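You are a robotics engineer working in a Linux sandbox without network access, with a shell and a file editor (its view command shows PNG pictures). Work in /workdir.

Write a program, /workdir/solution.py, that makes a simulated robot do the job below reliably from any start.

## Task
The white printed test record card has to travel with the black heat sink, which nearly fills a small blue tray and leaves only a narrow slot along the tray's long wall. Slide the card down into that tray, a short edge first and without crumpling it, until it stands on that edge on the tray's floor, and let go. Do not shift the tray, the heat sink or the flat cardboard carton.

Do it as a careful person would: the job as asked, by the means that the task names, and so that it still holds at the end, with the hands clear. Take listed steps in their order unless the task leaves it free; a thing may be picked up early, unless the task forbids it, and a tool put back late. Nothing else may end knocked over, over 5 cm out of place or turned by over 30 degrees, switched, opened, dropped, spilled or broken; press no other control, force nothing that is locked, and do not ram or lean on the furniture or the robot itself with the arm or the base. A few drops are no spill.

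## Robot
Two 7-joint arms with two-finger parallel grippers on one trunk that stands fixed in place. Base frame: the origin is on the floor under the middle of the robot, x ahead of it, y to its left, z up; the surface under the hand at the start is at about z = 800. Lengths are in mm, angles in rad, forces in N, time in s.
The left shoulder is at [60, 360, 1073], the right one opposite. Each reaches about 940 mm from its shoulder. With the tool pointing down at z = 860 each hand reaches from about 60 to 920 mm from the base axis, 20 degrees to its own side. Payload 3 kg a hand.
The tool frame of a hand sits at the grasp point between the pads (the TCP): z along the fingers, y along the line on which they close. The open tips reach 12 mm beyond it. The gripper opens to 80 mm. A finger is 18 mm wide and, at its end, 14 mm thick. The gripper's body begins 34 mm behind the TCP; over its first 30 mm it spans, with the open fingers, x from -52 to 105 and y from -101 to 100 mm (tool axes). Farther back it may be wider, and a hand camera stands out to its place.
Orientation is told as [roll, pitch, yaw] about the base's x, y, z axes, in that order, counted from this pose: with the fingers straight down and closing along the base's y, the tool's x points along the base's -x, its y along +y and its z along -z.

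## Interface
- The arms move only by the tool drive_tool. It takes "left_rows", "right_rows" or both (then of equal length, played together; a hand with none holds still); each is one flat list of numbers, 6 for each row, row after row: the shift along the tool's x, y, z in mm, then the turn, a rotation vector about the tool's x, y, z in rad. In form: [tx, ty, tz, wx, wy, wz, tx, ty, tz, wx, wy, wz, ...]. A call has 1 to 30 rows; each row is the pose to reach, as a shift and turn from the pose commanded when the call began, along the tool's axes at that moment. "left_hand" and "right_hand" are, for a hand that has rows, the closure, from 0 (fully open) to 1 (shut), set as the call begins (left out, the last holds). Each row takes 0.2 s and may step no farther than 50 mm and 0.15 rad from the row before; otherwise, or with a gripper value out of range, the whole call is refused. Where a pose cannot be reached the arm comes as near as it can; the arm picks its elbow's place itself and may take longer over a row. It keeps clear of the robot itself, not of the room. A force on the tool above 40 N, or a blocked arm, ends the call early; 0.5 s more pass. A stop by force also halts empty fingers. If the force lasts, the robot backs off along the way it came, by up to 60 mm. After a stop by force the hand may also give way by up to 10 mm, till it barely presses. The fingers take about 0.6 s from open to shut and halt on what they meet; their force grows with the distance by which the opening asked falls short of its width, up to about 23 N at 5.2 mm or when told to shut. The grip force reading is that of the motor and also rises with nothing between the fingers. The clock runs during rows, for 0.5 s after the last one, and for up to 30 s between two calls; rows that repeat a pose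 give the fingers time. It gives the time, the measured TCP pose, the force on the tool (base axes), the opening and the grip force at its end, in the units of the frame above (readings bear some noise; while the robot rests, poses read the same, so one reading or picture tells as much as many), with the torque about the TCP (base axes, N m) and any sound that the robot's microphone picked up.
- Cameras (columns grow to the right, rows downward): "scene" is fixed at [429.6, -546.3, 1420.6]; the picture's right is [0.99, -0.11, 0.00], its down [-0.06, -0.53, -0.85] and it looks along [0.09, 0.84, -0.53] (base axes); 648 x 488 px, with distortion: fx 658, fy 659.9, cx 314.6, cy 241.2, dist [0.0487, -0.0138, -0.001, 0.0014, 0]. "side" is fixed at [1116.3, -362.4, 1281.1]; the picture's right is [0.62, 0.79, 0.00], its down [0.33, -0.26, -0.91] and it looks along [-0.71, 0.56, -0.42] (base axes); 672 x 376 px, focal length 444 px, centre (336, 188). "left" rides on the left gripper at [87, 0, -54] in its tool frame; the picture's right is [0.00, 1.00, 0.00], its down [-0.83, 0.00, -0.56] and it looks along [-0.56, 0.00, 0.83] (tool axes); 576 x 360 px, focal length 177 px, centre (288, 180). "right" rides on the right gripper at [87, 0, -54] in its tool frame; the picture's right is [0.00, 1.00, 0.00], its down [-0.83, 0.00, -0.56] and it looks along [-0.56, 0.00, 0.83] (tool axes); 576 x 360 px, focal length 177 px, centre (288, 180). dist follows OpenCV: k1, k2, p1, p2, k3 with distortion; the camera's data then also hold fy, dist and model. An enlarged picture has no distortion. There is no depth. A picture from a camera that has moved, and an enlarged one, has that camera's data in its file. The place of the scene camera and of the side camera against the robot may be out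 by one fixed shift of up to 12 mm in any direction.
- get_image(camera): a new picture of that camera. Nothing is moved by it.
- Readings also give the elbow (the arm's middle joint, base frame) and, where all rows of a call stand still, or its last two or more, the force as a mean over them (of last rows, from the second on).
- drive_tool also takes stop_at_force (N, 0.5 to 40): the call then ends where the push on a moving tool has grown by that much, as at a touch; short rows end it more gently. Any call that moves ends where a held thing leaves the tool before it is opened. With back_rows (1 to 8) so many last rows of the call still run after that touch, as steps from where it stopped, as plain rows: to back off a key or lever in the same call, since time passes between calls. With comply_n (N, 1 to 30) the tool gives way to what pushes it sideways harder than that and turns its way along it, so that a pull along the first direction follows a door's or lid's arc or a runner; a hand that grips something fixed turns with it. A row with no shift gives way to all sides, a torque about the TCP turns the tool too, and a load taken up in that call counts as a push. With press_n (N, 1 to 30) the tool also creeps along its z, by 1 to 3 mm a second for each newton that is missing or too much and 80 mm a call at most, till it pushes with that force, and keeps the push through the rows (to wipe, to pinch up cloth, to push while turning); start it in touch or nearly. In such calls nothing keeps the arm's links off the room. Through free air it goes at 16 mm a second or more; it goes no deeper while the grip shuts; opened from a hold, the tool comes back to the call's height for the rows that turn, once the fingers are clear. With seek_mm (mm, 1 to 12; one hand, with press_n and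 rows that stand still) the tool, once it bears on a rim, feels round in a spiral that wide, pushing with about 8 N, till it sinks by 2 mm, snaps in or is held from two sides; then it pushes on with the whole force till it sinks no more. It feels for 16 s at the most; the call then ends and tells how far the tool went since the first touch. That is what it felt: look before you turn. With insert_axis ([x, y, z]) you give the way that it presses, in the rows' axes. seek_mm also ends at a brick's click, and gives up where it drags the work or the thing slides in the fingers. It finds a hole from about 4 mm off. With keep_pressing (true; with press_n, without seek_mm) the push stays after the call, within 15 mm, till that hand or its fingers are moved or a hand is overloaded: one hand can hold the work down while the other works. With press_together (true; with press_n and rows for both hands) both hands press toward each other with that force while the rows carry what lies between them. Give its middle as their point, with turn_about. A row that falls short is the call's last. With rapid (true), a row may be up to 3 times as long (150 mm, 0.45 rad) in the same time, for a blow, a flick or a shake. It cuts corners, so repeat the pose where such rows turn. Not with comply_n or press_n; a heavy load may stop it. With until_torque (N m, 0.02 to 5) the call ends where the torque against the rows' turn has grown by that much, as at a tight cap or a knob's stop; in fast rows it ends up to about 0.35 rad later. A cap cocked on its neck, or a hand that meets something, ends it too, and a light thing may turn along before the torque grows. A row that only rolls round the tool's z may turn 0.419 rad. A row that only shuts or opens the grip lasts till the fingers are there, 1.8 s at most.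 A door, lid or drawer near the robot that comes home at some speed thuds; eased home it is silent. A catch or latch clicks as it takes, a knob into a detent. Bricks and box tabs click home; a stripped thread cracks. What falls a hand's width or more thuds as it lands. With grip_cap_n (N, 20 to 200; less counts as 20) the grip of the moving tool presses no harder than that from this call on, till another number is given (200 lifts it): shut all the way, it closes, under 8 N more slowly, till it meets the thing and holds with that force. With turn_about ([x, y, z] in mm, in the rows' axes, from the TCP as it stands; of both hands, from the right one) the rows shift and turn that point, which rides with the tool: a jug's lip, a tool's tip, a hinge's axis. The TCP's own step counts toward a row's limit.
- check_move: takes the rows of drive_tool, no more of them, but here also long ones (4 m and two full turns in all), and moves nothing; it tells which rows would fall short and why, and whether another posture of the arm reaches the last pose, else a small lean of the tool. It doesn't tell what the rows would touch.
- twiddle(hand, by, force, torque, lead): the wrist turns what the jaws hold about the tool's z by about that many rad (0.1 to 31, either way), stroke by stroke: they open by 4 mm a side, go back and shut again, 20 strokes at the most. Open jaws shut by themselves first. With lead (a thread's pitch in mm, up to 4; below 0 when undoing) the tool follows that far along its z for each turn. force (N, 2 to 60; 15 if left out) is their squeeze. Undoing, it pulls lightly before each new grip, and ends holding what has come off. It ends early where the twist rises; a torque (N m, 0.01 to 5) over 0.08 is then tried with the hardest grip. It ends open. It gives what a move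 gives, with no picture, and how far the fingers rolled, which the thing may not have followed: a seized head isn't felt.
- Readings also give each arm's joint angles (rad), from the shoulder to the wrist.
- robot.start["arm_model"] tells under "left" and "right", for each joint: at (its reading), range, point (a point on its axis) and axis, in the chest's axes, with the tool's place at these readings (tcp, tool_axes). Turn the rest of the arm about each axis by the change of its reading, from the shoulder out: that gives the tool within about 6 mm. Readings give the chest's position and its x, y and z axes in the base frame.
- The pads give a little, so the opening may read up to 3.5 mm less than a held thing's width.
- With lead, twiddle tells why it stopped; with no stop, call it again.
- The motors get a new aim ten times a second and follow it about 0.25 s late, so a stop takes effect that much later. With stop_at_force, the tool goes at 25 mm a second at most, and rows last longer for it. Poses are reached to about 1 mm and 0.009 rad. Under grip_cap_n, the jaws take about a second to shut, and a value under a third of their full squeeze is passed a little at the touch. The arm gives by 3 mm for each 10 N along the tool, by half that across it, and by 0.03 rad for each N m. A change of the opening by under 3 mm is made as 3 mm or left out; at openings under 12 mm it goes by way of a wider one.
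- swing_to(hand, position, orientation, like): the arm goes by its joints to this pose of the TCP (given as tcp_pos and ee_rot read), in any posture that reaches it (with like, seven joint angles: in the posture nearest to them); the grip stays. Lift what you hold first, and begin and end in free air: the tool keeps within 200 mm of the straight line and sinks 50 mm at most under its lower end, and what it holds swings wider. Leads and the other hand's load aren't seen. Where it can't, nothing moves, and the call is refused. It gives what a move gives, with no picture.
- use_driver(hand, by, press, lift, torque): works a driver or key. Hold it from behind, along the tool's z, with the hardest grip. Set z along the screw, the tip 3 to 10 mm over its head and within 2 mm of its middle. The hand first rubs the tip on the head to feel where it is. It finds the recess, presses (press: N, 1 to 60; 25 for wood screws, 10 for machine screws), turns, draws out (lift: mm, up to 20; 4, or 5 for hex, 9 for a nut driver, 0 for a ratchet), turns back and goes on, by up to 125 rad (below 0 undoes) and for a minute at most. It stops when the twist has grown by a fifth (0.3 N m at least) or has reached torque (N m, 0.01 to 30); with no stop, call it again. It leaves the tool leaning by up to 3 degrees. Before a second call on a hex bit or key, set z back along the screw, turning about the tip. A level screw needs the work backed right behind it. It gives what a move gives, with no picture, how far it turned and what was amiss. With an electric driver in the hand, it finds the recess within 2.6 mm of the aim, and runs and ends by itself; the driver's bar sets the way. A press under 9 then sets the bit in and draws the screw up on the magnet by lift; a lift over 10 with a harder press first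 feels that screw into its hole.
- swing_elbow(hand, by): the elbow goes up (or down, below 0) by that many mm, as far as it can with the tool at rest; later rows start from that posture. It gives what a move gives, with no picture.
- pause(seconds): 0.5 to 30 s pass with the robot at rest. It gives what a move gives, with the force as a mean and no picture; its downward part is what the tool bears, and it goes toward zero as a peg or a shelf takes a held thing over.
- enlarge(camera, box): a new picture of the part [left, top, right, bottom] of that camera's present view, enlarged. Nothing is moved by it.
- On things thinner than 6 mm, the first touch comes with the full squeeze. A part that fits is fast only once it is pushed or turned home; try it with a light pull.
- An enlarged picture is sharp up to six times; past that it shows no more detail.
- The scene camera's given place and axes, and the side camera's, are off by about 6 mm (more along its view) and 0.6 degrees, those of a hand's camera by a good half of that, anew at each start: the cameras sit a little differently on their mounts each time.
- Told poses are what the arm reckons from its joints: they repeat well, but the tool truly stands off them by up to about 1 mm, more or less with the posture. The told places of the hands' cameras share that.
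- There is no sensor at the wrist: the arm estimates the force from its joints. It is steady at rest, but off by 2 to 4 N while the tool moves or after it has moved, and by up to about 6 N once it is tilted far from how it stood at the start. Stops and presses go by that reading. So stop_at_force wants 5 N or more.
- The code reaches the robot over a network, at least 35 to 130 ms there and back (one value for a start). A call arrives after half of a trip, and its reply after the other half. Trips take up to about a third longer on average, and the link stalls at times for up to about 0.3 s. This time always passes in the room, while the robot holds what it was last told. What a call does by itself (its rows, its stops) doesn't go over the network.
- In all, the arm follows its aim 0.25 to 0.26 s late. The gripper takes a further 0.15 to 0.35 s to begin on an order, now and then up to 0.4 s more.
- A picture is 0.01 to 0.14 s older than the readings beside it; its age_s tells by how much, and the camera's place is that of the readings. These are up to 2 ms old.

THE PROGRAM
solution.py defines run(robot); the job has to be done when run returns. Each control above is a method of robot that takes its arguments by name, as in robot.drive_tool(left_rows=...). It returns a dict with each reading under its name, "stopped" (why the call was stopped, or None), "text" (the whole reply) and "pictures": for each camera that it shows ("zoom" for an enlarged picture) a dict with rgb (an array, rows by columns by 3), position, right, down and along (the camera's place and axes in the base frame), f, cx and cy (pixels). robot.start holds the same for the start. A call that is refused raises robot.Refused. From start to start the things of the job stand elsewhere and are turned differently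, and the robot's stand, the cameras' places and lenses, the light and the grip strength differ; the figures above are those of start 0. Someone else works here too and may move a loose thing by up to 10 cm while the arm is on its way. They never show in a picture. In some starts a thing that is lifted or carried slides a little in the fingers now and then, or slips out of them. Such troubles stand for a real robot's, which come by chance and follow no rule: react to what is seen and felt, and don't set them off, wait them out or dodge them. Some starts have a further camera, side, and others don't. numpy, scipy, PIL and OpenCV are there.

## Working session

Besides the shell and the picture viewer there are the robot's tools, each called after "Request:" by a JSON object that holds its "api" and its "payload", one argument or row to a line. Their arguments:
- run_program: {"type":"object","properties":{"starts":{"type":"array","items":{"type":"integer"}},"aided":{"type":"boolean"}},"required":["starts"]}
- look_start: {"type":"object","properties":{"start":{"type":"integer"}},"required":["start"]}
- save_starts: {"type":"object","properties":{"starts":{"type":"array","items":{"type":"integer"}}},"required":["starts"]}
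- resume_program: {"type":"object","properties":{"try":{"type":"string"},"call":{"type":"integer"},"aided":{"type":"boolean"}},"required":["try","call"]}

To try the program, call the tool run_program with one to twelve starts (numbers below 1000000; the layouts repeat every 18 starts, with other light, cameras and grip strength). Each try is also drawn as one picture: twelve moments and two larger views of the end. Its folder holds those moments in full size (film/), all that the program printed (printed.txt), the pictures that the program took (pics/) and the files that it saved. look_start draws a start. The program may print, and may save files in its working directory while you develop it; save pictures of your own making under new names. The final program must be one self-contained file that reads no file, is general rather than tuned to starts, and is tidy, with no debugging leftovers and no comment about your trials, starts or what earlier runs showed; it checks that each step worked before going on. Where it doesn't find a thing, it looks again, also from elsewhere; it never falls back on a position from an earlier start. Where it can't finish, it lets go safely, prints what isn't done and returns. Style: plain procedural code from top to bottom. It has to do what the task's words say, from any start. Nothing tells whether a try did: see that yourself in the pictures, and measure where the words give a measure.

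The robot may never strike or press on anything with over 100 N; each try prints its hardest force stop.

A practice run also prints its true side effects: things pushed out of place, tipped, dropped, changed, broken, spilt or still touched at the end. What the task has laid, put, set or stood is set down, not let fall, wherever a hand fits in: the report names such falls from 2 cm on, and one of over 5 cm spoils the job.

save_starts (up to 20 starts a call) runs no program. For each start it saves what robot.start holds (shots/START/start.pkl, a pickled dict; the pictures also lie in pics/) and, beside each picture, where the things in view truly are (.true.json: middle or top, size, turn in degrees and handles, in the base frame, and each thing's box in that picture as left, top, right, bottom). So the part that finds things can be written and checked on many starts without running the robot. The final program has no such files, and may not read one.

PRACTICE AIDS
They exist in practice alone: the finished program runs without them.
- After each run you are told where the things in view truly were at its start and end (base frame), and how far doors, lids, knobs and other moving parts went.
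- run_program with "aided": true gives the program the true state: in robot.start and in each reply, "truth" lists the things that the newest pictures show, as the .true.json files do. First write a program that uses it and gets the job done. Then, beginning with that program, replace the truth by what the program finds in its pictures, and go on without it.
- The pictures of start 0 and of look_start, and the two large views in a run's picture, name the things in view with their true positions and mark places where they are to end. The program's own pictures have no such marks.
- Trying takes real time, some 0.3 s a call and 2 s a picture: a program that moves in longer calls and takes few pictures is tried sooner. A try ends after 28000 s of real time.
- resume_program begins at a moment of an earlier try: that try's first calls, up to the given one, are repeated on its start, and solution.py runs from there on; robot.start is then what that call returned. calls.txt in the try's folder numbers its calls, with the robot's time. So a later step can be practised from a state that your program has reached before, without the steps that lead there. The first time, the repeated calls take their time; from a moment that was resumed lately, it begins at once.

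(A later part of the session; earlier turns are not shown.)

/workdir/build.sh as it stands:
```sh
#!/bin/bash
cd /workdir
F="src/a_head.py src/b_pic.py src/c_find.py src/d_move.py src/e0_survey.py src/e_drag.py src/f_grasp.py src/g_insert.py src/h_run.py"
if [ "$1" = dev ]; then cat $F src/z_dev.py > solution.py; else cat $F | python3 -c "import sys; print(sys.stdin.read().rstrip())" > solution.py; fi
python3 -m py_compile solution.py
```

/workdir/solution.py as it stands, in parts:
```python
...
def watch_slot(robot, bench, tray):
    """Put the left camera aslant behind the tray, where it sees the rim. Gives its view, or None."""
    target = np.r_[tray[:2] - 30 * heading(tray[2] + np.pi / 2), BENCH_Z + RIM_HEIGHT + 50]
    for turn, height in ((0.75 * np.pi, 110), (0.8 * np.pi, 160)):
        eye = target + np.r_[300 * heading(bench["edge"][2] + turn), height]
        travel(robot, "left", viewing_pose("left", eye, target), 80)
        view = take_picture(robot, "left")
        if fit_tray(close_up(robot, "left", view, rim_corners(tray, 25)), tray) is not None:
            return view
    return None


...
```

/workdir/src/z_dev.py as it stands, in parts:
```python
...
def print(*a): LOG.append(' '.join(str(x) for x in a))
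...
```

Request:
{"api": "run_program", "payload": {
  "starts": [900,901,902,903,904,905,906,907,908,909,910,911]
}}

```text
start 900: the program ran to its end; ended at 80 s after 45 calls; force stops 0; side effects: none; picture: runs/029_start900/film.png
truly, at the start (base frame, mm): test record card middle [682.0, 21.0, 800.0], turned 64.0 degrees; small box top [483.0, 200.0, 862.0], turned -45.0 degrees; heat sink middle [488.0, 205.0, 885.0], turned -45.0 degrees; small blue tray middle [483.0, 200.0, 885.0], turned -45.0 degrees; flat carton middle [481.0, 198.0, 829.0], turned -45.0 degrees
truly, at the end (base frame, mm): test record card middle [466.0, 186.0, 936.0], turned -135.0 degrees; small box top [483.0, 200.0, 862.0], turned -45.0 degrees; heat sink middle [488.0, 205.0, 885.0], turned -45.0 degrees; small blue tray middle [483.0, 200.0, 885.0], turned -45.0 degrees; flat carton middle [481.0, 198.0, 829.0], turned -45.0 degrees
The card stands in the slot.

start 901: the program ran to its end; ended at 98 s after 55 calls; force stops 0; side effects: none; picture: runs/029_start901/film.png
truly, at the start (base frame, mm): test record card middle [815.0, -213.0, 800.0], turned 174.0 degrees; small box top [648.0, 153.0, 862.0], turned -45.0 degrees; heat sink middle [653.0, 158.0, 885.0], turned -45.0 degrees; small blue tray middle [648.0, 153.0, 885.0], turned -45.0 degrees; flat carton middle [646.0, 151.0, 829.0], turned -45.0 degrees
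truly, at the end (base frame, mm): test record card middle [632.0, 139.0, 936.0], turned 45.0 degrees; small box top [648.0, 153.0, 862.0], turned -45.0 degrees; heat sink middle [653.0, 158.0, 885.0], turned -45.0 degrees; small blue tray middle [648.0, 153.0, 885.0], turned -45.0 degrees
The card stands in the slot.

start 902: the program ran to its end; ended at 143 s after 80 calls; force stops 0; side effects: none; picture: runs/029_start902/film.png
truly, at the start (base frame, mm): test record card middle [749.0, -105.0, 800.0], turned 141.0 degrees; small box top [629.0, 125.0, 862.0], turned -45.0 degrees; heat sink middle [634.0, 130.0, 885.0], turned -45.0 degrees; small blue tray middle [629.0, 125.0, 885.0], turned -45.0 degrees; flat carton middle [627.0, 123.0, 829.0], turned -45.0 degrees; parts bin middle [813.0, 538.0, 863.0], turned -45.0 degrees
truly, at the end (base frame, mm): test record card middle [612.0, 112.0, 936.0], turned 45.0 degrees; small box top [629.0, 125.0, 862.0], turned -45.0 degrees
The card stands in the slot.

start 903: the program ran to its end; ended at 91 s after 55 calls; force stops 0; side effects: none; picture: runs/029_start903/film.png
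truly, at the start (base frame, mm): test record card middle [811.0, -122.0, 800.0], turned -127.0 degrees; small box top [469.0, 144.0, 862.0], turned -45.0 degrees; heat sink middle [474.0, 149.0, 885.0], turned -45.0 degrees; small blue tray middle [469.0, 144.0, 885.0], turned -45.0 degrees; flat carton middle [467.0, 141.0, 829.0], turned -45.0 degrees
truly, at the end (base frame, mm): test record card middle [452.0, 130.0, 936.0], turned 45.0 degrees; small box top [469.0, 144.0, 862.0], turned -45.0 degrees; heat sink middle [474.0, 149.0, 885.0], turned -45.0 degrees; small blue tray middle [469.0, 144.0, 885.0], turned -45.0 degrees; flat carton middle [467.0, 141.0, 829.0], turned -45.0 degrees; blue screw tray middle [651.0, 580.0, 831.0], turned -45.0 degrees
The card stands in the slot.

start 904: the program ran to its end; ended at 123 s after 75 calls; force stops 0; side effects: none; picture: runs/029_start904/film.png
truly, at the start (base frame, mm): test record card middle [861.0, -142.0, 800.0], turned 172.0 degrees; small box top [639.0, 144.0, 862.0], turned -45.0 degrees; heat sink middle [644.0, 149.0, 885.0], turned -45.0 degrees; small blue tray middle [639.0, 144.0, 885.0], turned -45.0 degrees; flat carton middle [637.0, 142.0, 829.0], turned -45.0 degrees
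truly, at the end (base frame, mm): test record card middle [623.0, 131.0, 936.0], turned 45.0 degrees; small box top [639.0, 144.0, 862.0], turned -45.0 degrees; heat sink middle [644.0, 149.0, 885.0], turned -45.0 degrees; small blue tray middle [639.0, 144.0, 885.0], turned -45.0 degrees
The card stands in the slot.

start 905: the program ran to its end; ended at 103 s after 61 calls; force stops 0; side effects: none; picture: runs/029_start905/film.png
truly, at the start (base frame, mm): test record card middle [742.0, -84.0, 800.0], turned -94.0 degrees; small box top [521.0, 162.0, 862.0], turned -45.0 degrees; heat sink middle [526.0, 167.0, 885.0], turned -45.0 degrees; small blue tray middle [521.0, 162.0, 885.0], turned -45.0 degrees; flat carton middle [519.0, 160.0, 829.0], turned -45.0 degrees; parts bin middle [813.0, 467.0, 863.0], turned -45.0 degrees
truly, at the end (base frame, mm): test record card middle [505.0, 147.0, 936.0], turned 45.0 degrees; small box top [521.0, 162.0, 862.0], turned -45.0 degrees; heat sink middle [526.0, 167.0, 885.0], turned -45.0 degrees; small blue tray middle [521.0, 162.0, 885.0], turned -45.0 degrees; flat carton middle [519.0, 160.0, 829.0], turned -45.0 degrees
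The card stands in the slot.

start 906: the program ran to its end; ended at 94 s after 61 calls; force stops 0; side effects: none; picture: runs/029_start906/film.png
truly, at the start (base frame, mm): test record card middle [803.0, -186.0, 800.0], turned 49.0 degrees; small box top [640.0, 75.0, 862.0], turned -45.0 degrees; heat sink middle [645.0, 80.0, 885.0], turned -45.0 degrees; small blue tray middle [640.0, 75.0, 885.0], turned -45.0 degrees; flat carton middle [638.0, 72.0, 829.0], turned -45.0 degrees
truly, at the end (base frame, mm): test record card middle [625.0, 60.0, 936.0], turned -135.0 degrees; small box top [640.0, 75.0, 862.0], turned -45.0 degrees; blue screw tray middle [686.0, 545.0, 831.0], turned -45.0 degrees
The card stands in the slot.

start 907: the program ran to its end; ended at 125 s after 65 calls; force stops 0; side effects: none; picture: runs/029_start907/film.png
truly, at the start (base frame, mm): test record card middle [817.0, 12.0, 800.0], turned -167.0 degrees; small box top [578.0, 105.0, 862.0], turned -45.0 degrees; heat sink middle [583.0, 110.0, 885.0], turned -45.0 degrees; small blue tray middle [578.0, 105.0, 885.0], turned -45.0 degrees; flat carton middle [576.0, 103.0, 829.0], turned -45.0 degrees; parts bin middle [778.0, 502.0, 863.0], turned -45.0 degrees
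truly, at the end (base frame, mm): test record card middle [563.0, 91.0, 936.0], turned 45.0 degrees; small box top [578.0, 105.0, 862.0], turned -45.0 degrees; heat sink middle [583.0, 110.0, 885.0], turned -45.0 degrees; small blue tray middle [578.0, 105.0, 885.0], turned -45.0 degrees
The card stands in the slot.

start 908: the program ran to its end; ended at 97 s after 55 calls; force stops 0; side effects: none; picture: runs/029_start908/film.png
truly, at the start (base frame, mm): test record card middle [845.0, -175.0, 800.0], turned 57.0 degrees; small box top [546.0, 51.0, 862.0], turned -45.0 degrees; heat sink middle [551.0, 56.0, 885.0], turned -45.0 degrees; small blue tray middle [546.0, 51.0, 885.0], turned -45.0 degrees; flat carton middle [544.0, 49.0, 829.0], turned -45.0 degrees
truly, at the end (base frame, mm): test record card middle [530.0, 38.0, 936.0], turned -135.0 degrees; small box top [546.0, 51.0, 862.0], turned -45.0 degrees; small blue tray middle [546.0, 51.0, 885.0], turned -45.0 degrees; heat sink middle [551.0, 56.0, 885.0], turned -45.0 degrees
The card stands in the slot.

start 909: the program ran to its end; ended at 95 s after 55 calls; force stops 0; side effects: none; picture: runs/029_start909/film.png
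truly, at the start (base frame, mm): test record card middle [849.0, -175.0, 800.0], turned 172.0 degrees; small box top [568.0, 115.0, 862.0], turned -45.0 degrees; heat sink middle [573.0, 120.0, 885.0], turned -45.0 degrees; small blue tray middle [568.0, 115.0, 885.0], turned -45.0 degrees; flat carton middle [566.0, 113.0, 829.0], turned -45.0 degrees
truly, at the end (base frame, mm): test record card middle [551.0, 102.0, 936.0], turned 45.0 degrees; small box top [568.0, 115.0, 862.0], turned -45.0 degrees; heat sink middle [573.0, 120.0, 885.0], turned -45.0 degrees; small blue tray middle [568.0, 115.0, 885.0], turned -45.0 degrees
The card stands in the slot.

start 910: the program ran to its end; ended at 109 s after 58 calls; force stops 0; side effects: none; picture: runs/029_start910/film.png
truly, at the start (base frame, mm): test record card middle [791.0, 94.0, 800.0], turned 129.0 degrees; small box top [525.0, 229.0, 862.0], turned -45.0 degrees; heat sink middle [530.0, 234.0, 885.0], turned -45.0 degrees; small blue tray middle [525.0, 229.0, 885.0], turned -45.0 degrees; flat carton middle [523.0, 227.0, 829.0], turned -45.0 degrees
truly, at the end (base frame, mm): test record card middle [511.0, 214.0, 936.0], turned -135.0 degrees; small box top [525.0, 229.0, 862.0], turned -45.0 degrees; heat sink middle [530.0, 234.0, 885.0], turned -45.0 degrees; small blue tray middle [525.0, 229.0, 885.0], turned -45.0 degrees; flat carton middle [523.0, 227.0, 829.0], turned -45.0 degrees
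The card stands in the slot.

start 911: the program ran to its end; ended at 137 s after 81 calls; force stops 0; side effects: none; picture: runs/029_start911/film.png
truly, at the start (base frame, mm): test record card middle [805.0, -185.0, 800.0], turned 137.0 degrees; small box top [526.0, 157.0, 862.0], turned -45.0 degrees; heat sink middle [531.0, 162.0, 885.0], turned -45.0 degrees; small blue tray middle [526.0, 157.0, 885.0], turned -45.0 degrees; flat carton middle [524.0, 155.0, 829.0], turned -45.0 degrees; steel pin middle [913.0, 49.0, 804.0], turned -45.0 degrees
truly, at the end (base frame, mm): test record card middle [511.0, 143.0, 936.0], turned 45.0 degrees; small box top [526.0, 157.0, 862.0], turned -45.0 degrees; heat sink middle [531.0, 162.0, 885.0], turned -45.0 degrees; small blue tray middle [526.0, 157.0, 885.0], turned -45.0 degrees; flat carton middle [524.0, 155.0, 829.0], turned -45.0 degrees
The card stands in the slot.
```

View /workdir/runs/029_start902/film.png

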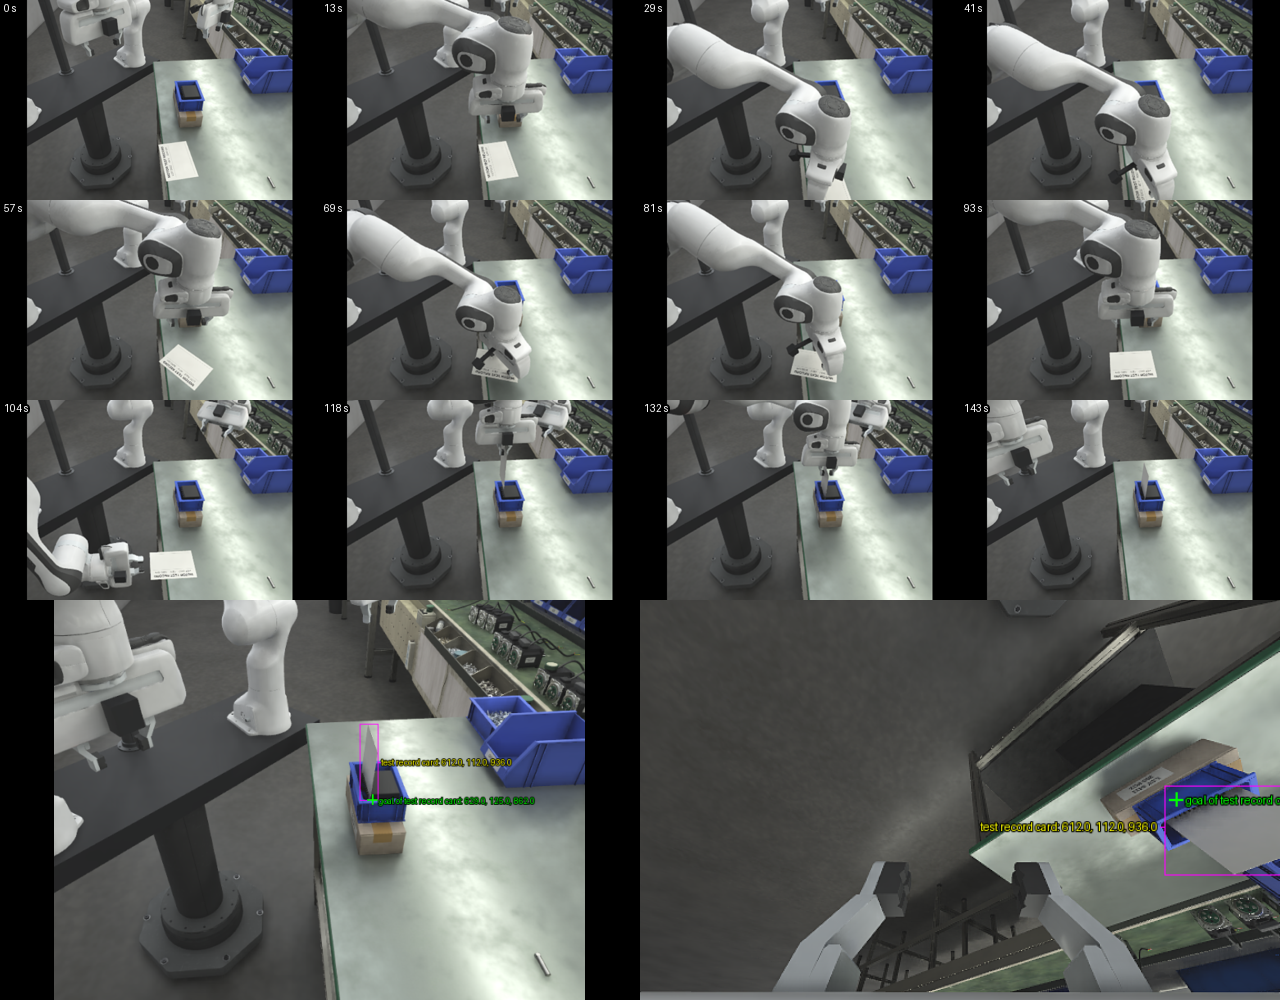

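Request:
{"api": "run_program", "payload": {
  "starts": [912,913,914,915,916,917,3616,41407,88888,123457,271828,654321]
}}

```text
start 912: the program ran to its end; ended at 110 s after 57 calls; force stops 0; side effects: none; picture: runs/030_start912/film.png
truly, at the start (base frame, mm): test record card middle [805.0, 40.0, 800.0], turned 66.0 degrees; small box top [547.0, 207.0, 862.0], turned -45.0 degrees; heat sink middle [552.0, 212.0, 885.0], turned -45.0 degrees; small blue tray middle [547.0, 207.0, 885.0], turned -45.0 degrees; flat carton middle [544.0, 205.0, 829.0], turned -45.0 degrees
truly, at the end (base frame, mm): test record card middle [532.0, 192.0, 936.0], turned -134.0 degrees; small box top [547.0, 207.0, 862.0], turned -45.0 degrees; heat sink middle [552.0, 212.0, 885.0], turned -45.0 degrees; small blue tray middle [547.0, 207.0, 885.0], turned -45.0 degrees; flat carton middle [544.0, 205.0, 829.0], turned -45.0 degrees
The card stands in the slot.

start 913: the program ran to its end; ended at 101 s after 55 calls; force stops 0; side effects: none; picture: runs/030_start913/film.png
truly, at the start (base frame, mm): test record card middle [769.0, -25.0, 800.0], turned -166.0 degrees; small box top [625.0, 130.0, 862.0], turned -45.0 degrees; heat sink middle [630.0, 135.0, 885.0], turned -45.0 degrees; small blue tray middle [625.0, 130.0, 885.0], turned -45.0 degrees; flat carton middle [623.0, 128.0, 829.0], turned -45.0 degrees; parts bin middle [813.0, 467.0, 863.0], turned -45.0 degrees
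truly, at the end (base frame, mm): test record card middle [611.0, 115.0, 936.0], turned 45.0 degrees; small box top [625.0, 130.0, 862.0], turned -45.0 degrees; heat sink middle [630.0, 135.0, 885.0], turned -45.0 degrees
The card stands in the slot.

start 914: the program ran to its end; ended at 148 s after 66 calls; force stops 0; side effects: none; picture: runs/030_start914/film.png
truly, at the start (base frame, mm): test record card middle [684.0, 257.0, 800.0], turned 103.0 degrees; small box top [494.0, 190.0, 862.0], turned -45.0 degrees; heat sink middle [499.0, 195.0, 885.0], turned -45.0 degrees; small blue tray middle [494.0, 190.0, 885.0], turned -45.0 degrees; flat carton middle [491.0, 188.0, 829.0], turned -45.0 degrees; blue screw tray middle [686.0, 615.0, 831.0], turned -45.0 degrees
truly, at the end (base frame, mm): test record card middle [479.0, 175.0, 936.0], turned -135.0 degrees; small box top [494.0, 190.0, 862.0], turned -45.0 degrees; heat sink middle [499.0, 195.0, 885.0], turned -45.0 degrees; small blue tray middle [494.0, 190.0, 885.0], turned -45.0 degrees; flat carton middle [491.0, 188.0, 829.0], turned -45.0 degrees
The card stands in the slot.

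start 915: the program ran to its end; ended at 90 s after 55 calls; force stops 0; side effects: none; picture: runs/030_start915/film.png
truly, at the start (base frame, mm): test record card middle [700.0, -22.0, 800.0], turned 50.0 degrees; small box top [460.0, 224.0, 862.0], turned -45.0 degrees; heat sink middle [465.0, 229.0, 885.0], turned -45.0 degrees; small blue tray middle [460.0, 224.0, 885.0], turned -45.0 degrees; flat carton middle [457.0, 222.0, 829.0], turned -45.0 degrees
truly, at the end (base frame, mm): test record card middle [446.0, 208.0, 935.0], turned -134.0 degrees; heat sink middle [465.0, 229.0, 885.0], turned -45.0 degrees; small blue tray middle [460.0, 224.0, 885.0], turned -45.0 degrees; flat carton middle [457.0, 222.0, 829.0], turned -45.0 degrees
The card stands in the slot.

start 916: the program ran to its end; ended at 145 s after 78 calls; force stops 0; side effects: none; picture: runs/030_start916/film.png
truly, at the start (base frame, mm): test record card middle [914.0, -129.0, 800.0], turned -45.0 degrees; small box top [686.0, 120.0, 862.0], turned -45.0 degrees; heat sink middle [691.0, 125.0, 885.0], turned -45.0 degrees; small blue tray middle [686.0, 120.0, 885.0], turned -45.0 degrees; flat carton middle [684.0, 118.0, 829.0], turned -45.0 degrees
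truly, at the end (base frame, mm): test record card middle [671.0, 105.0, 936.0], turned -135.0 degrees; heat sink middle [691.0, 125.0, 885.0], turned -45.0 degrees; small blue tray middle [686.0, 120.0, 885.0], turned -45.0 degrees; flat carton middle [684.0, 118.0, 829.0], turned -45.0 degrees
The card stands in the slot.

start 917: the program ran to its end; ended at 117 s after 67 calls; force stops 0; side effects: none; picture: runs/030_start917/film.png
truly, at the start (base frame, mm): test record card middle [883.0, -145.0, 800.0], turned 73.0 degrees; small box top [573.0, 110.0, 862.0], turned -45.0 degrees; heat sink middle [578.0, 115.0, 885.0], turned -45.0 degrees; small blue tray middle [573.0, 110.0, 885.0], turned -45.0 degrees; flat carton middle [571.0, 108.0, 829.0], turned -45.0 degrees; parts bin middle [849.0, 431.0, 863.0], turned -45.0 degrees
truly, at the end (base frame, mm): test record card middle [557.0, 96.0, 936.0], turned -135.0 degrees; small box top [573.0, 110.0, 862.0], turned -45.0 degrees; heat sink middle [578.0, 115.0, 885.0], turned -45.0 degrees; small blue tray middle [573.0, 110.0, 885.0], turned -45.0 degrees
The card stands in the slot.

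start 3616: the program ran to its end; ended at 132 s after 67 calls; force stops 0; side effects: none; picture: runs/030_start3616/film.png
truly, at the start (base frame, mm): test record card middle [914.0, -129.0, 800.0], turned -45.0 degrees; small box top [686.0, 120.0, 862.0], turned -45.0 degrees; heat sink middle [691.0, 125.0, 885.0], turned -45.0 degrees; small blue tray middle [686.0, 120.0, 885.0], turned -45.0 degrees; flat carton middle [684.0, 118.0, 829.0], turned -45.0 degrees
truly, at the end (base frame, mm): test record card middle [670.0, 105.0, 936.0], turned 45.0 degrees; small box top [686.0, 120.0, 862.0], turned -45.0 degrees
The card stands in the slot.

start 41407: the program ran to its end; ended at 121 s after 65 calls; force stops 0; side effects: none; picture: runs/030_start41407/film.png
truly, at the start (base frame, mm): test record card middle [817.0, 12.0, 800.0], turned -167.0 degrees; small box top [578.0, 105.0, 862.0], turned -45.0 degrees; heat sink middle [583.0, 110.0, 885.0], turned -45.0 degrees; small blue tray middle [578.0, 105.0, 885.0], turned -45.0 degrees; flat carton middle [576.0, 103.0, 829.0], turned -45.0 degrees; parts bin middle [778.0, 502.0, 863.0], turned -45.0 degrees; blue screw tray middle [650.0, 651.0, 831.0], turned -45.0 degrees
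truly, at the end (base frame, mm): test record card middle [563.0, 91.0, 936.0], turned 45.0 degrees; small box top [578.0, 105.0, 862.0], turned -45.0 degrees; heat sink middle [583.0, 110.0, 885.0], turned -45.0 degrees; small blue tray middle [578.0, 105.0, 885.0], turned -45.0 degrees
The card stands in the slot.

start 88888: the program ran to its end; ended at 113 s after 65 calls; force stops 0; side effects: none; picture: runs/030_start88888/film.png
truly, at the start (base frame, mm): test record card middle [861.0, -142.0, 800.0], turned 172.0 degrees; small box top [639.0, 144.0, 862.0], turned -45.0 degrees; heat sink middle [644.0, 149.0, 885.0], turned -45.0 degrees; small blue tray middle [639.0, 144.0, 885.0], turned -45.0 degrees; flat carton middle [637.0, 142.0, 829.0], turned -45.0 degrees
truly, at the end (base frame, mm): test record card middle [624.0, 130.0, 936.0], turned 45.0 degrees; small box top [639.0, 144.0, 862.0], turned -45.0 degrees; heat sink middle [644.0, 149.0, 885.0], turned -45.0 degrees; small blue tray middle [639.0, 144.0, 885.0], turned -45.0 degrees
The card stands in the slot.

start 123457: the program ran to its end; ended at 95 s after 55 calls; force stops 0; side effects: none; picture: runs/030_start123457/film.png
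truly, at the start (base frame, mm): test record card middle [769.0, -25.0, 800.0], turned -166.0 degrees; small box top [625.0, 130.0, 862.0], turned -45.0 degrees; heat sink middle [630.0, 135.0, 885.0], turned -45.0 degrees; small blue tray middle [625.0, 130.0, 885.0], turned -45.0 degrees; flat carton middle [623.0, 128.0, 829.0], turned -45.0 degrees; parts bin middle [813.0, 467.0, 863.0], turned -45.0 degrees; blue screw tray middle [686.0, 615.0, 831.0], turned -45.0 degrees
truly, at the end (base frame, mm): test record card middle [611.0, 116.0, 935.0], turned 45.0 degrees; small box top [625.0, 130.0, 862.0], turned -45.0 degrees; heat sink middle [630.0, 135.0, 885.0], turned -45.0 degrees
The card stands in the slot.

start 271828: the program ran to its end; ended at 109 s after 58 calls; force stops 0; side effects: none; picture: runs/030_start271828/film.png
truly, at the start (base frame, mm): test record card middle [791.0, 94.0, 800.0], turned 129.0 degrees; small box top [525.0, 229.0, 862.0], turned -45.0 degrees; heat sink middle [530.0, 234.0, 885.0], turned -45.0 degrees; small blue tray middle [525.0, 229.0, 885.0], turned -45.0 degrees; flat carton middle [523.0, 227.0, 829.0], turned -45.0 degrees
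truly, at the end (base frame, mm): test record card middle [510.0, 215.0, 936.0], turned -135.0 degrees; small box top [525.0, 229.0, 862.0], turned -45.0 degrees; heat sink middle [530.0, 234.0, 885.0], turned -45.0 degrees; small blue tray middle [525.0, 229.0, 885.0], turned -45.0 degrees; flat carton middle [523.0, 227.0, 829.0], turned -45.0 degrees
The card stands in the slot.

start 654321: the program ran to its end; ended at 90 s after 55 calls; force stops 0; side effects: none; picture: runs/030_start654321/film.png
truly, at the start (base frame, mm): test record card middle [811.0, -122.0, 800.0], turned -127.0 degrees; small box top [469.0, 144.0, 862.0], turned -45.0 degrees; heat sink middle [474.0, 149.0, 885.0], turned -45.0 degrees; small blue tray middle [469.0, 144.0, 885.0], turned -45.0 degrees; flat carton middle [467.0, 141.0, 829.0], turned -45.0 degrees; parts bin middle [778.0, 431.0, 863.0], turned -45.0 degrees; blue screw tray middle [651.0, 580.0, 831.0], turned -45.0 degrees
truly, at the end (base frame, mm): test record card middle [454.0, 129.0, 936.0], turned 45.0 degrees; small box top [469.0, 144.0, 862.0], turned -45.0 degrees; heat sink middle [474.0, 149.0, 885.0], turned -45.0 degrees; small blue tray middle [469.0, 144.0, 885.0], turned -45.0 degrees; flat carton middle [467.0, 141.0, 829.0], turned -45.0 degrees; blue screw tray middle [651.0, 580.0, 831.0], turned -45.0 degrees
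The card stands in the slot.
```

```bash
cd /workdir && ./build.sh dev && python3 - <<'EOF'
s=open('solution.py').read()
a='((0.75 * np.pi, 110), (0.8 * np.pi, 160))'; assert s.count(a)==1
s=s.replace(a,'((0.8 * np.pi, 160), (0.75 * np.pi, 110))')
s+='''
_fnd=find_lying_card; _n=[0]
def find_lying_card(p,g):
    o=_fnd(p,g); _n[0]+=1
    if _n[0]<=6: print('    TEXT forced miss, seen:',o is not None); return None
    return o
'''
open('solution.py','w').write(s)
EOF
```

```text
(no output)
```

Request:
{"api": "run_program", "payload": {
  "starts": [1080,1082,1083,1088,1090,1094,1096,1093],
  "aided": true
}}

```text
start 1080: the program ran to its end; ended at 120 s after 71 calls; force stops 0; side effects: none; picture: runs/031_start1080/film.png
truly, at the start (base frame, mm): test record card middle [682.0, 21.0, 800.0], turned 64.0 degrees; small box top [483.0, 200.0, 862.0], turned -45.0 degrees; heat sink middle [488.0, 205.0, 885.0], turned -45.0 degrees; small blue tray middle [483.0, 200.0, 885.0], turned -45.0 degrees; flat carton middle [481.0, 198.0, 829.0], turned -45.0 degrees; parts bin middle [813.0, 467.0, 863.0], turned -45.0 degrees; steel pin middle [870.0, 92.0, 804.0], turned -45.0 degrees
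truly, at the end (base frame, mm): test record card middle [470.0, 184.0, 936.0], turned -135.0 degrees; heat sink middle [488.0, 205.0, 885.0], turned -45.0 degrees; small blue tray middle [483.0, 200.0, 885.0], turned -45.0 degrees; flat carton middle [481.0, 198.0, 829.0], turned -45.0 degrees
    TEXT forced miss, seen: True
    TEXT forced miss, seen: True
    TEXT forced miss, seen: True
    TEXT forced miss, seen: True
    TEXT forced miss, seen: True
    TEXT forced miss, seen: True
    OUTCOME down
The card stands in the slot.

start 1082: the program ran to its end; ended at 126 s after 71 calls; force stops 0; side effects: none; picture: runs/031_start1082/film.png
truly, at the start (base frame, mm): test record card middle [749.0, -105.0, 800.0], turned 140.0 degrees; small box top [629.0, 124.0, 862.0], turned -45.0 degrees; heat sink middle [634.0, 130.0, 885.0], turned -45.0 degrees; small blue tray middle [629.0, 124.0, 885.0], turned -45.0 degrees; flat carton middle [627.0, 122.0, 829.0], turned -45.0 degrees
truly, at the end (base frame, mm): test record card middle [615.0, 110.0, 936.0], turned 45.0 degrees; small box top [629.0, 125.0, 862.0], turned -45.0 degrees
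    TEXT forced miss, seen: True
    TEXT forced miss, seen: True
    TEXT forced miss, seen: True
    TEXT forced miss, seen: True
    TEXT forced miss, seen: True
    TEXT forced miss, seen: True
    OUTCOME down
    TRAYMOVED [629.0, 125.0, 885.0] [629. 124. 885.]
The card stands in the slot.

start 1083: the program ran to its end; ended at 143 s after 88 calls; force stops 0; side effects: none; picture: runs/031_start1083/film.png
truly, at the start (base frame, mm): test record card middle [811.0, -122.0, 800.0], turned -127.0 degrees; small box top [469.0, 144.0, 862.0], turned -45.0 degrees; heat sink middle [474.0, 149.0, 885.0], turned -45.0 degrees; small blue tray middle [469.0, 144.0, 885.0], turned -45.0 degrees; flat carton middle [467.0, 141.0, 829.0], turned -45.0 degrees; parts bin middle [778.0, 431.0, 863.0], turned -45.0 degrees; steel pin middle [856.0, 35.0, 804.0], turned -45.0 degrees
truly, at the end (base frame, mm): test record card middle [456.0, 127.0, 936.0], turned 45.0 degrees; small box top [469.0, 144.0, 862.0], turned -45.0 degrees; heat sink middle [474.0, 149.0, 885.0], turned -45.0 degrees; small blue tray middle [469.0, 144.0, 885.0], turned -45.0 degrees; flat carton middle [467.0, 141.0, 829.0], turned -45.0 degrees; blue screw tray middle [651.0, 580.0, 831.0], turned -45.0 degrees
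    TEXT forced miss, seen: True
    TEXT forced miss, seen: True
    TEXT forced miss, seen: True
    TEXT forced miss, seen: True
    TEXT forced miss, seen: True
    TEXT forced miss, seen: True
    lying card None
    lying card None
    OUTCOME down
The card stands in the slot.

start 1088: the program ran to its end; ended at 117 s after 70 calls; force stops 0; side effects: none; picture: runs/031_start1088/film.png
truly, at the start (base frame, mm): test record card middle [845.0, -175.0, 800.0], turned 57.0 degrees; small box top [546.0, 51.0, 862.0], turned -45.0 degrees; heat sink middle [551.0, 56.0, 885.0], turned -45.0 degrees; small blue tray middle [546.0, 51.0, 885.0], turned -45.0 degrees; flat carton middle [544.0, 49.0, 829.0], turned -45.0 degrees
truly, at the end (base frame, mm): test record card middle [531.0, 36.0, 936.0], turned -135.0 degrees; small box top [546.0, 51.0, 862.0], turned -45.0 degrees; small blue tray middle [546.0, 51.0, 885.0], turned -45.0 degrees; heat sink middle [551.0, 56.0, 885.0], turned -45.0 degrees
    TEXT forced miss, seen: True
    TEXT forced miss, seen: True
    TEXT forced miss, seen: True
    TEXT forced miss, seen: True
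    TEXT forced miss, seen: True
    TEXT forced miss, seen: True
    OUTCOME down
The card stands in the slot.

start 1090: the program ran to its end; ended at 188 s after 100 calls; force stops 0; side effects: none; picture: runs/031_start1090/film.png
truly, at the start (base frame, mm): test record card middle [791.0, 94.0, 800.0], turned 129.0 degrees; small box top [525.0, 229.0, 862.0], turned -45.0 degrees; heat sink middle [530.0, 234.0, 885.0], turned -45.0 degrees; small blue tray middle [525.0, 229.0, 885.0], turned -45.0 degrees; flat carton middle [523.0, 227.0, 829.0], turned -45.0 degrees; blue screw tray middle [721.0, 651.0, 831.0], turned -45.0 degrees
truly, at the end (base frame, mm): test record card middle [511.0, 214.0, 936.0], turned -135.0 degrees; small box top [525.0, 229.0, 862.0], turned -45.0 degrees; heat sink middle [530.0, 234.0, 885.0], turned -45.0 degrees; small blue tray middle [525.0, 229.0, 885.0], turned -45.0 degrees; flat carton middle [523.0, 227.0, 829.0], turned -45.0 degrees
    TEXT forced miss, seen: True
    TEXT forced miss, seen: True
    TEXT forced miss, seen: True
    TEXT forced miss, seen: True
    TEXT forced miss, seen: True
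    TEXT forced miss, seen: True
    lying card None
    lying card None
    lying card None
    lying card None
    OUTCOME down
The card stands in the slot.

start 1094: the program ran to its end; ended at 580 s after 272 calls; force stops 13, the hardest at 47 N; side effects: none; picture: runs/031_start1094/film.png
truly, at the start (base frame, mm): test record card middle [684.0, 257.0, 800.0], turned 103.0 degrees; small box top [494.0, 190.0, 862.0], turned -45.0 degrees; heat sink middle [499.0, 195.0, 885.0], turned -45.0 degrees; small blue tray middle [494.0, 190.0, 885.0], turned -45.0 degrees; flat carton middle [491.0, 188.0, 829.0], turned -45.0 degrees; steel pin middle [880.0, 82.0, 804.0], turned -45.0 degrees
truly, at the end (base frame, mm): test record card middle [485.0, 177.0, 932.0], turned -135.0 degrees; small box top [493.0, 190.0, 862.0], turned -45.0 degrees; heat sink middle [499.0, 195.0, 885.0], turned -45.0 degrees; small blue tray middle [493.0, 190.0, 885.0], turned -45.0 degrees; flat carton middle [491.0, 188.0, 829.0], turned -45.0 degrees
93.6 uvz -26.5 392.5 812.5 [ 0.    -0.005 -0.ght hand): the force on the tool passed its limit at 40 N (the readings are from afte
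  drive e105.5/0.002 r t=396.0 uvz -27.1 394.6 812.3 [-0.002  0.001 -0right hand): the force on the tool passed its limit at 40 N (the readings are from af
    lying card None
    lying card None
    lying card None
  drive e11.2/0.005 r t=459.6 uvz 5.2 416.0 812.6 [0.    0.005 0.25 ]  hand): the force on the tool passed its limit at 40 N (the readings are from after t
  drive e11.7/0.002 r t=478.9 uvz -28.2 388.6 812.4 [ 0.    -0.002  1.ight hand): the force on the tool passed its limit at 40 N (the readings are from aft
  drive e30.0/0.002 r t=481.3 uvz -26.2 394.1 812.5 [-0.002  0.     1.right hand): the force on the tool passed its limit at 40 N (the readings are from af
    lying card None
    lying card None
  drive e19.4/0.006 r t=518.5 uvz -25.6 415.4 812.6 [2.000e-03 0.000e+ row 2 (right hand): the force on the tool passed its limit at 40 N (the readings are
    lying card None
    lying card None
    lying card None
    lying card None
    lying card None
    lying card None
    lying card None
Not done: the card is not to be seen on the bench

start 1096: the program ran to its end; ended at 170 s after 92 calls; force stops 0; side effects: none; picture: runs/031_start1096/film.png
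truly, at the start (base frame, mm): test record card middle [914.0, -129.0, 800.0], turned -45.0 degrees; small box top [686.0, 121.0, 862.0], turned -45.0 degrees; heat sink middle [691.0, 126.0, 885.0], turned -45.0 degrees; small blue tray middle [686.0, 121.0, 885.0], turned -45.0 degrees; flat carton middle [684.0, 118.0, 829.0], turned -45.0 degrees
truly, at the end (base frame, mm): test record card middle [671.0, 106.0, 936.0], turned -135.0 degrees; small box top [686.0, 121.0, 862.0], turned -45.0 degrees
    TEXT forced miss, seen: True
    TEXT forced miss, seen: True
    TEXT forced miss, seen: True
    TEXT forced miss, seen: True
    TEXT forced miss, seen: True
    TEXT forced miss, seen: True
    OUTCOME down
The card stands in the slot.

start 1093: the program ran to its end; ended at 128 s after 71 calls; force stops 0; side effects: none; picture: runs/031_start1093/film.png
truly, at the start (base frame, mm): test record card middle [769.0, -25.0, 800.0], turned -166.0 degrees; small box top [625.0, 130.0, 862.0], turned -45.0 degrees; heat sink middle [630.0, 135.0, 885.0], turned -45.0 degrees; small blue tray middle [625.0, 130.0, 885.0], turned -45.0 degrees; flat carton middle [623.0, 128.0, 829.0], turned -45.0 degrees
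truly, at the end (base frame, mm): test record card middle [611.0, 116.0, 936.0], turned 45.0 degrees; small box top [625.0, 130.0, 862.0], turned -45.0 degrees; heat sink middle [630.0, 135.0, 885.0], turned -45.0 degrees
    TEXT forced miss, seen: True
    TEXT forced miss, seen: True
    TEXT forced miss, seen: True
    TEXT forced miss, seen: True
    TEXT forced miss, seen: True
    TEXT forced miss, seen: True
    OUTCOME down
The card stands in the slot.
```

```bash
cd /workdir && cp cand_v2.py solution.py && md5sum solution.py
```

```text
6bd9e3fbd859d188a2b5522775073cee  solution.py
```

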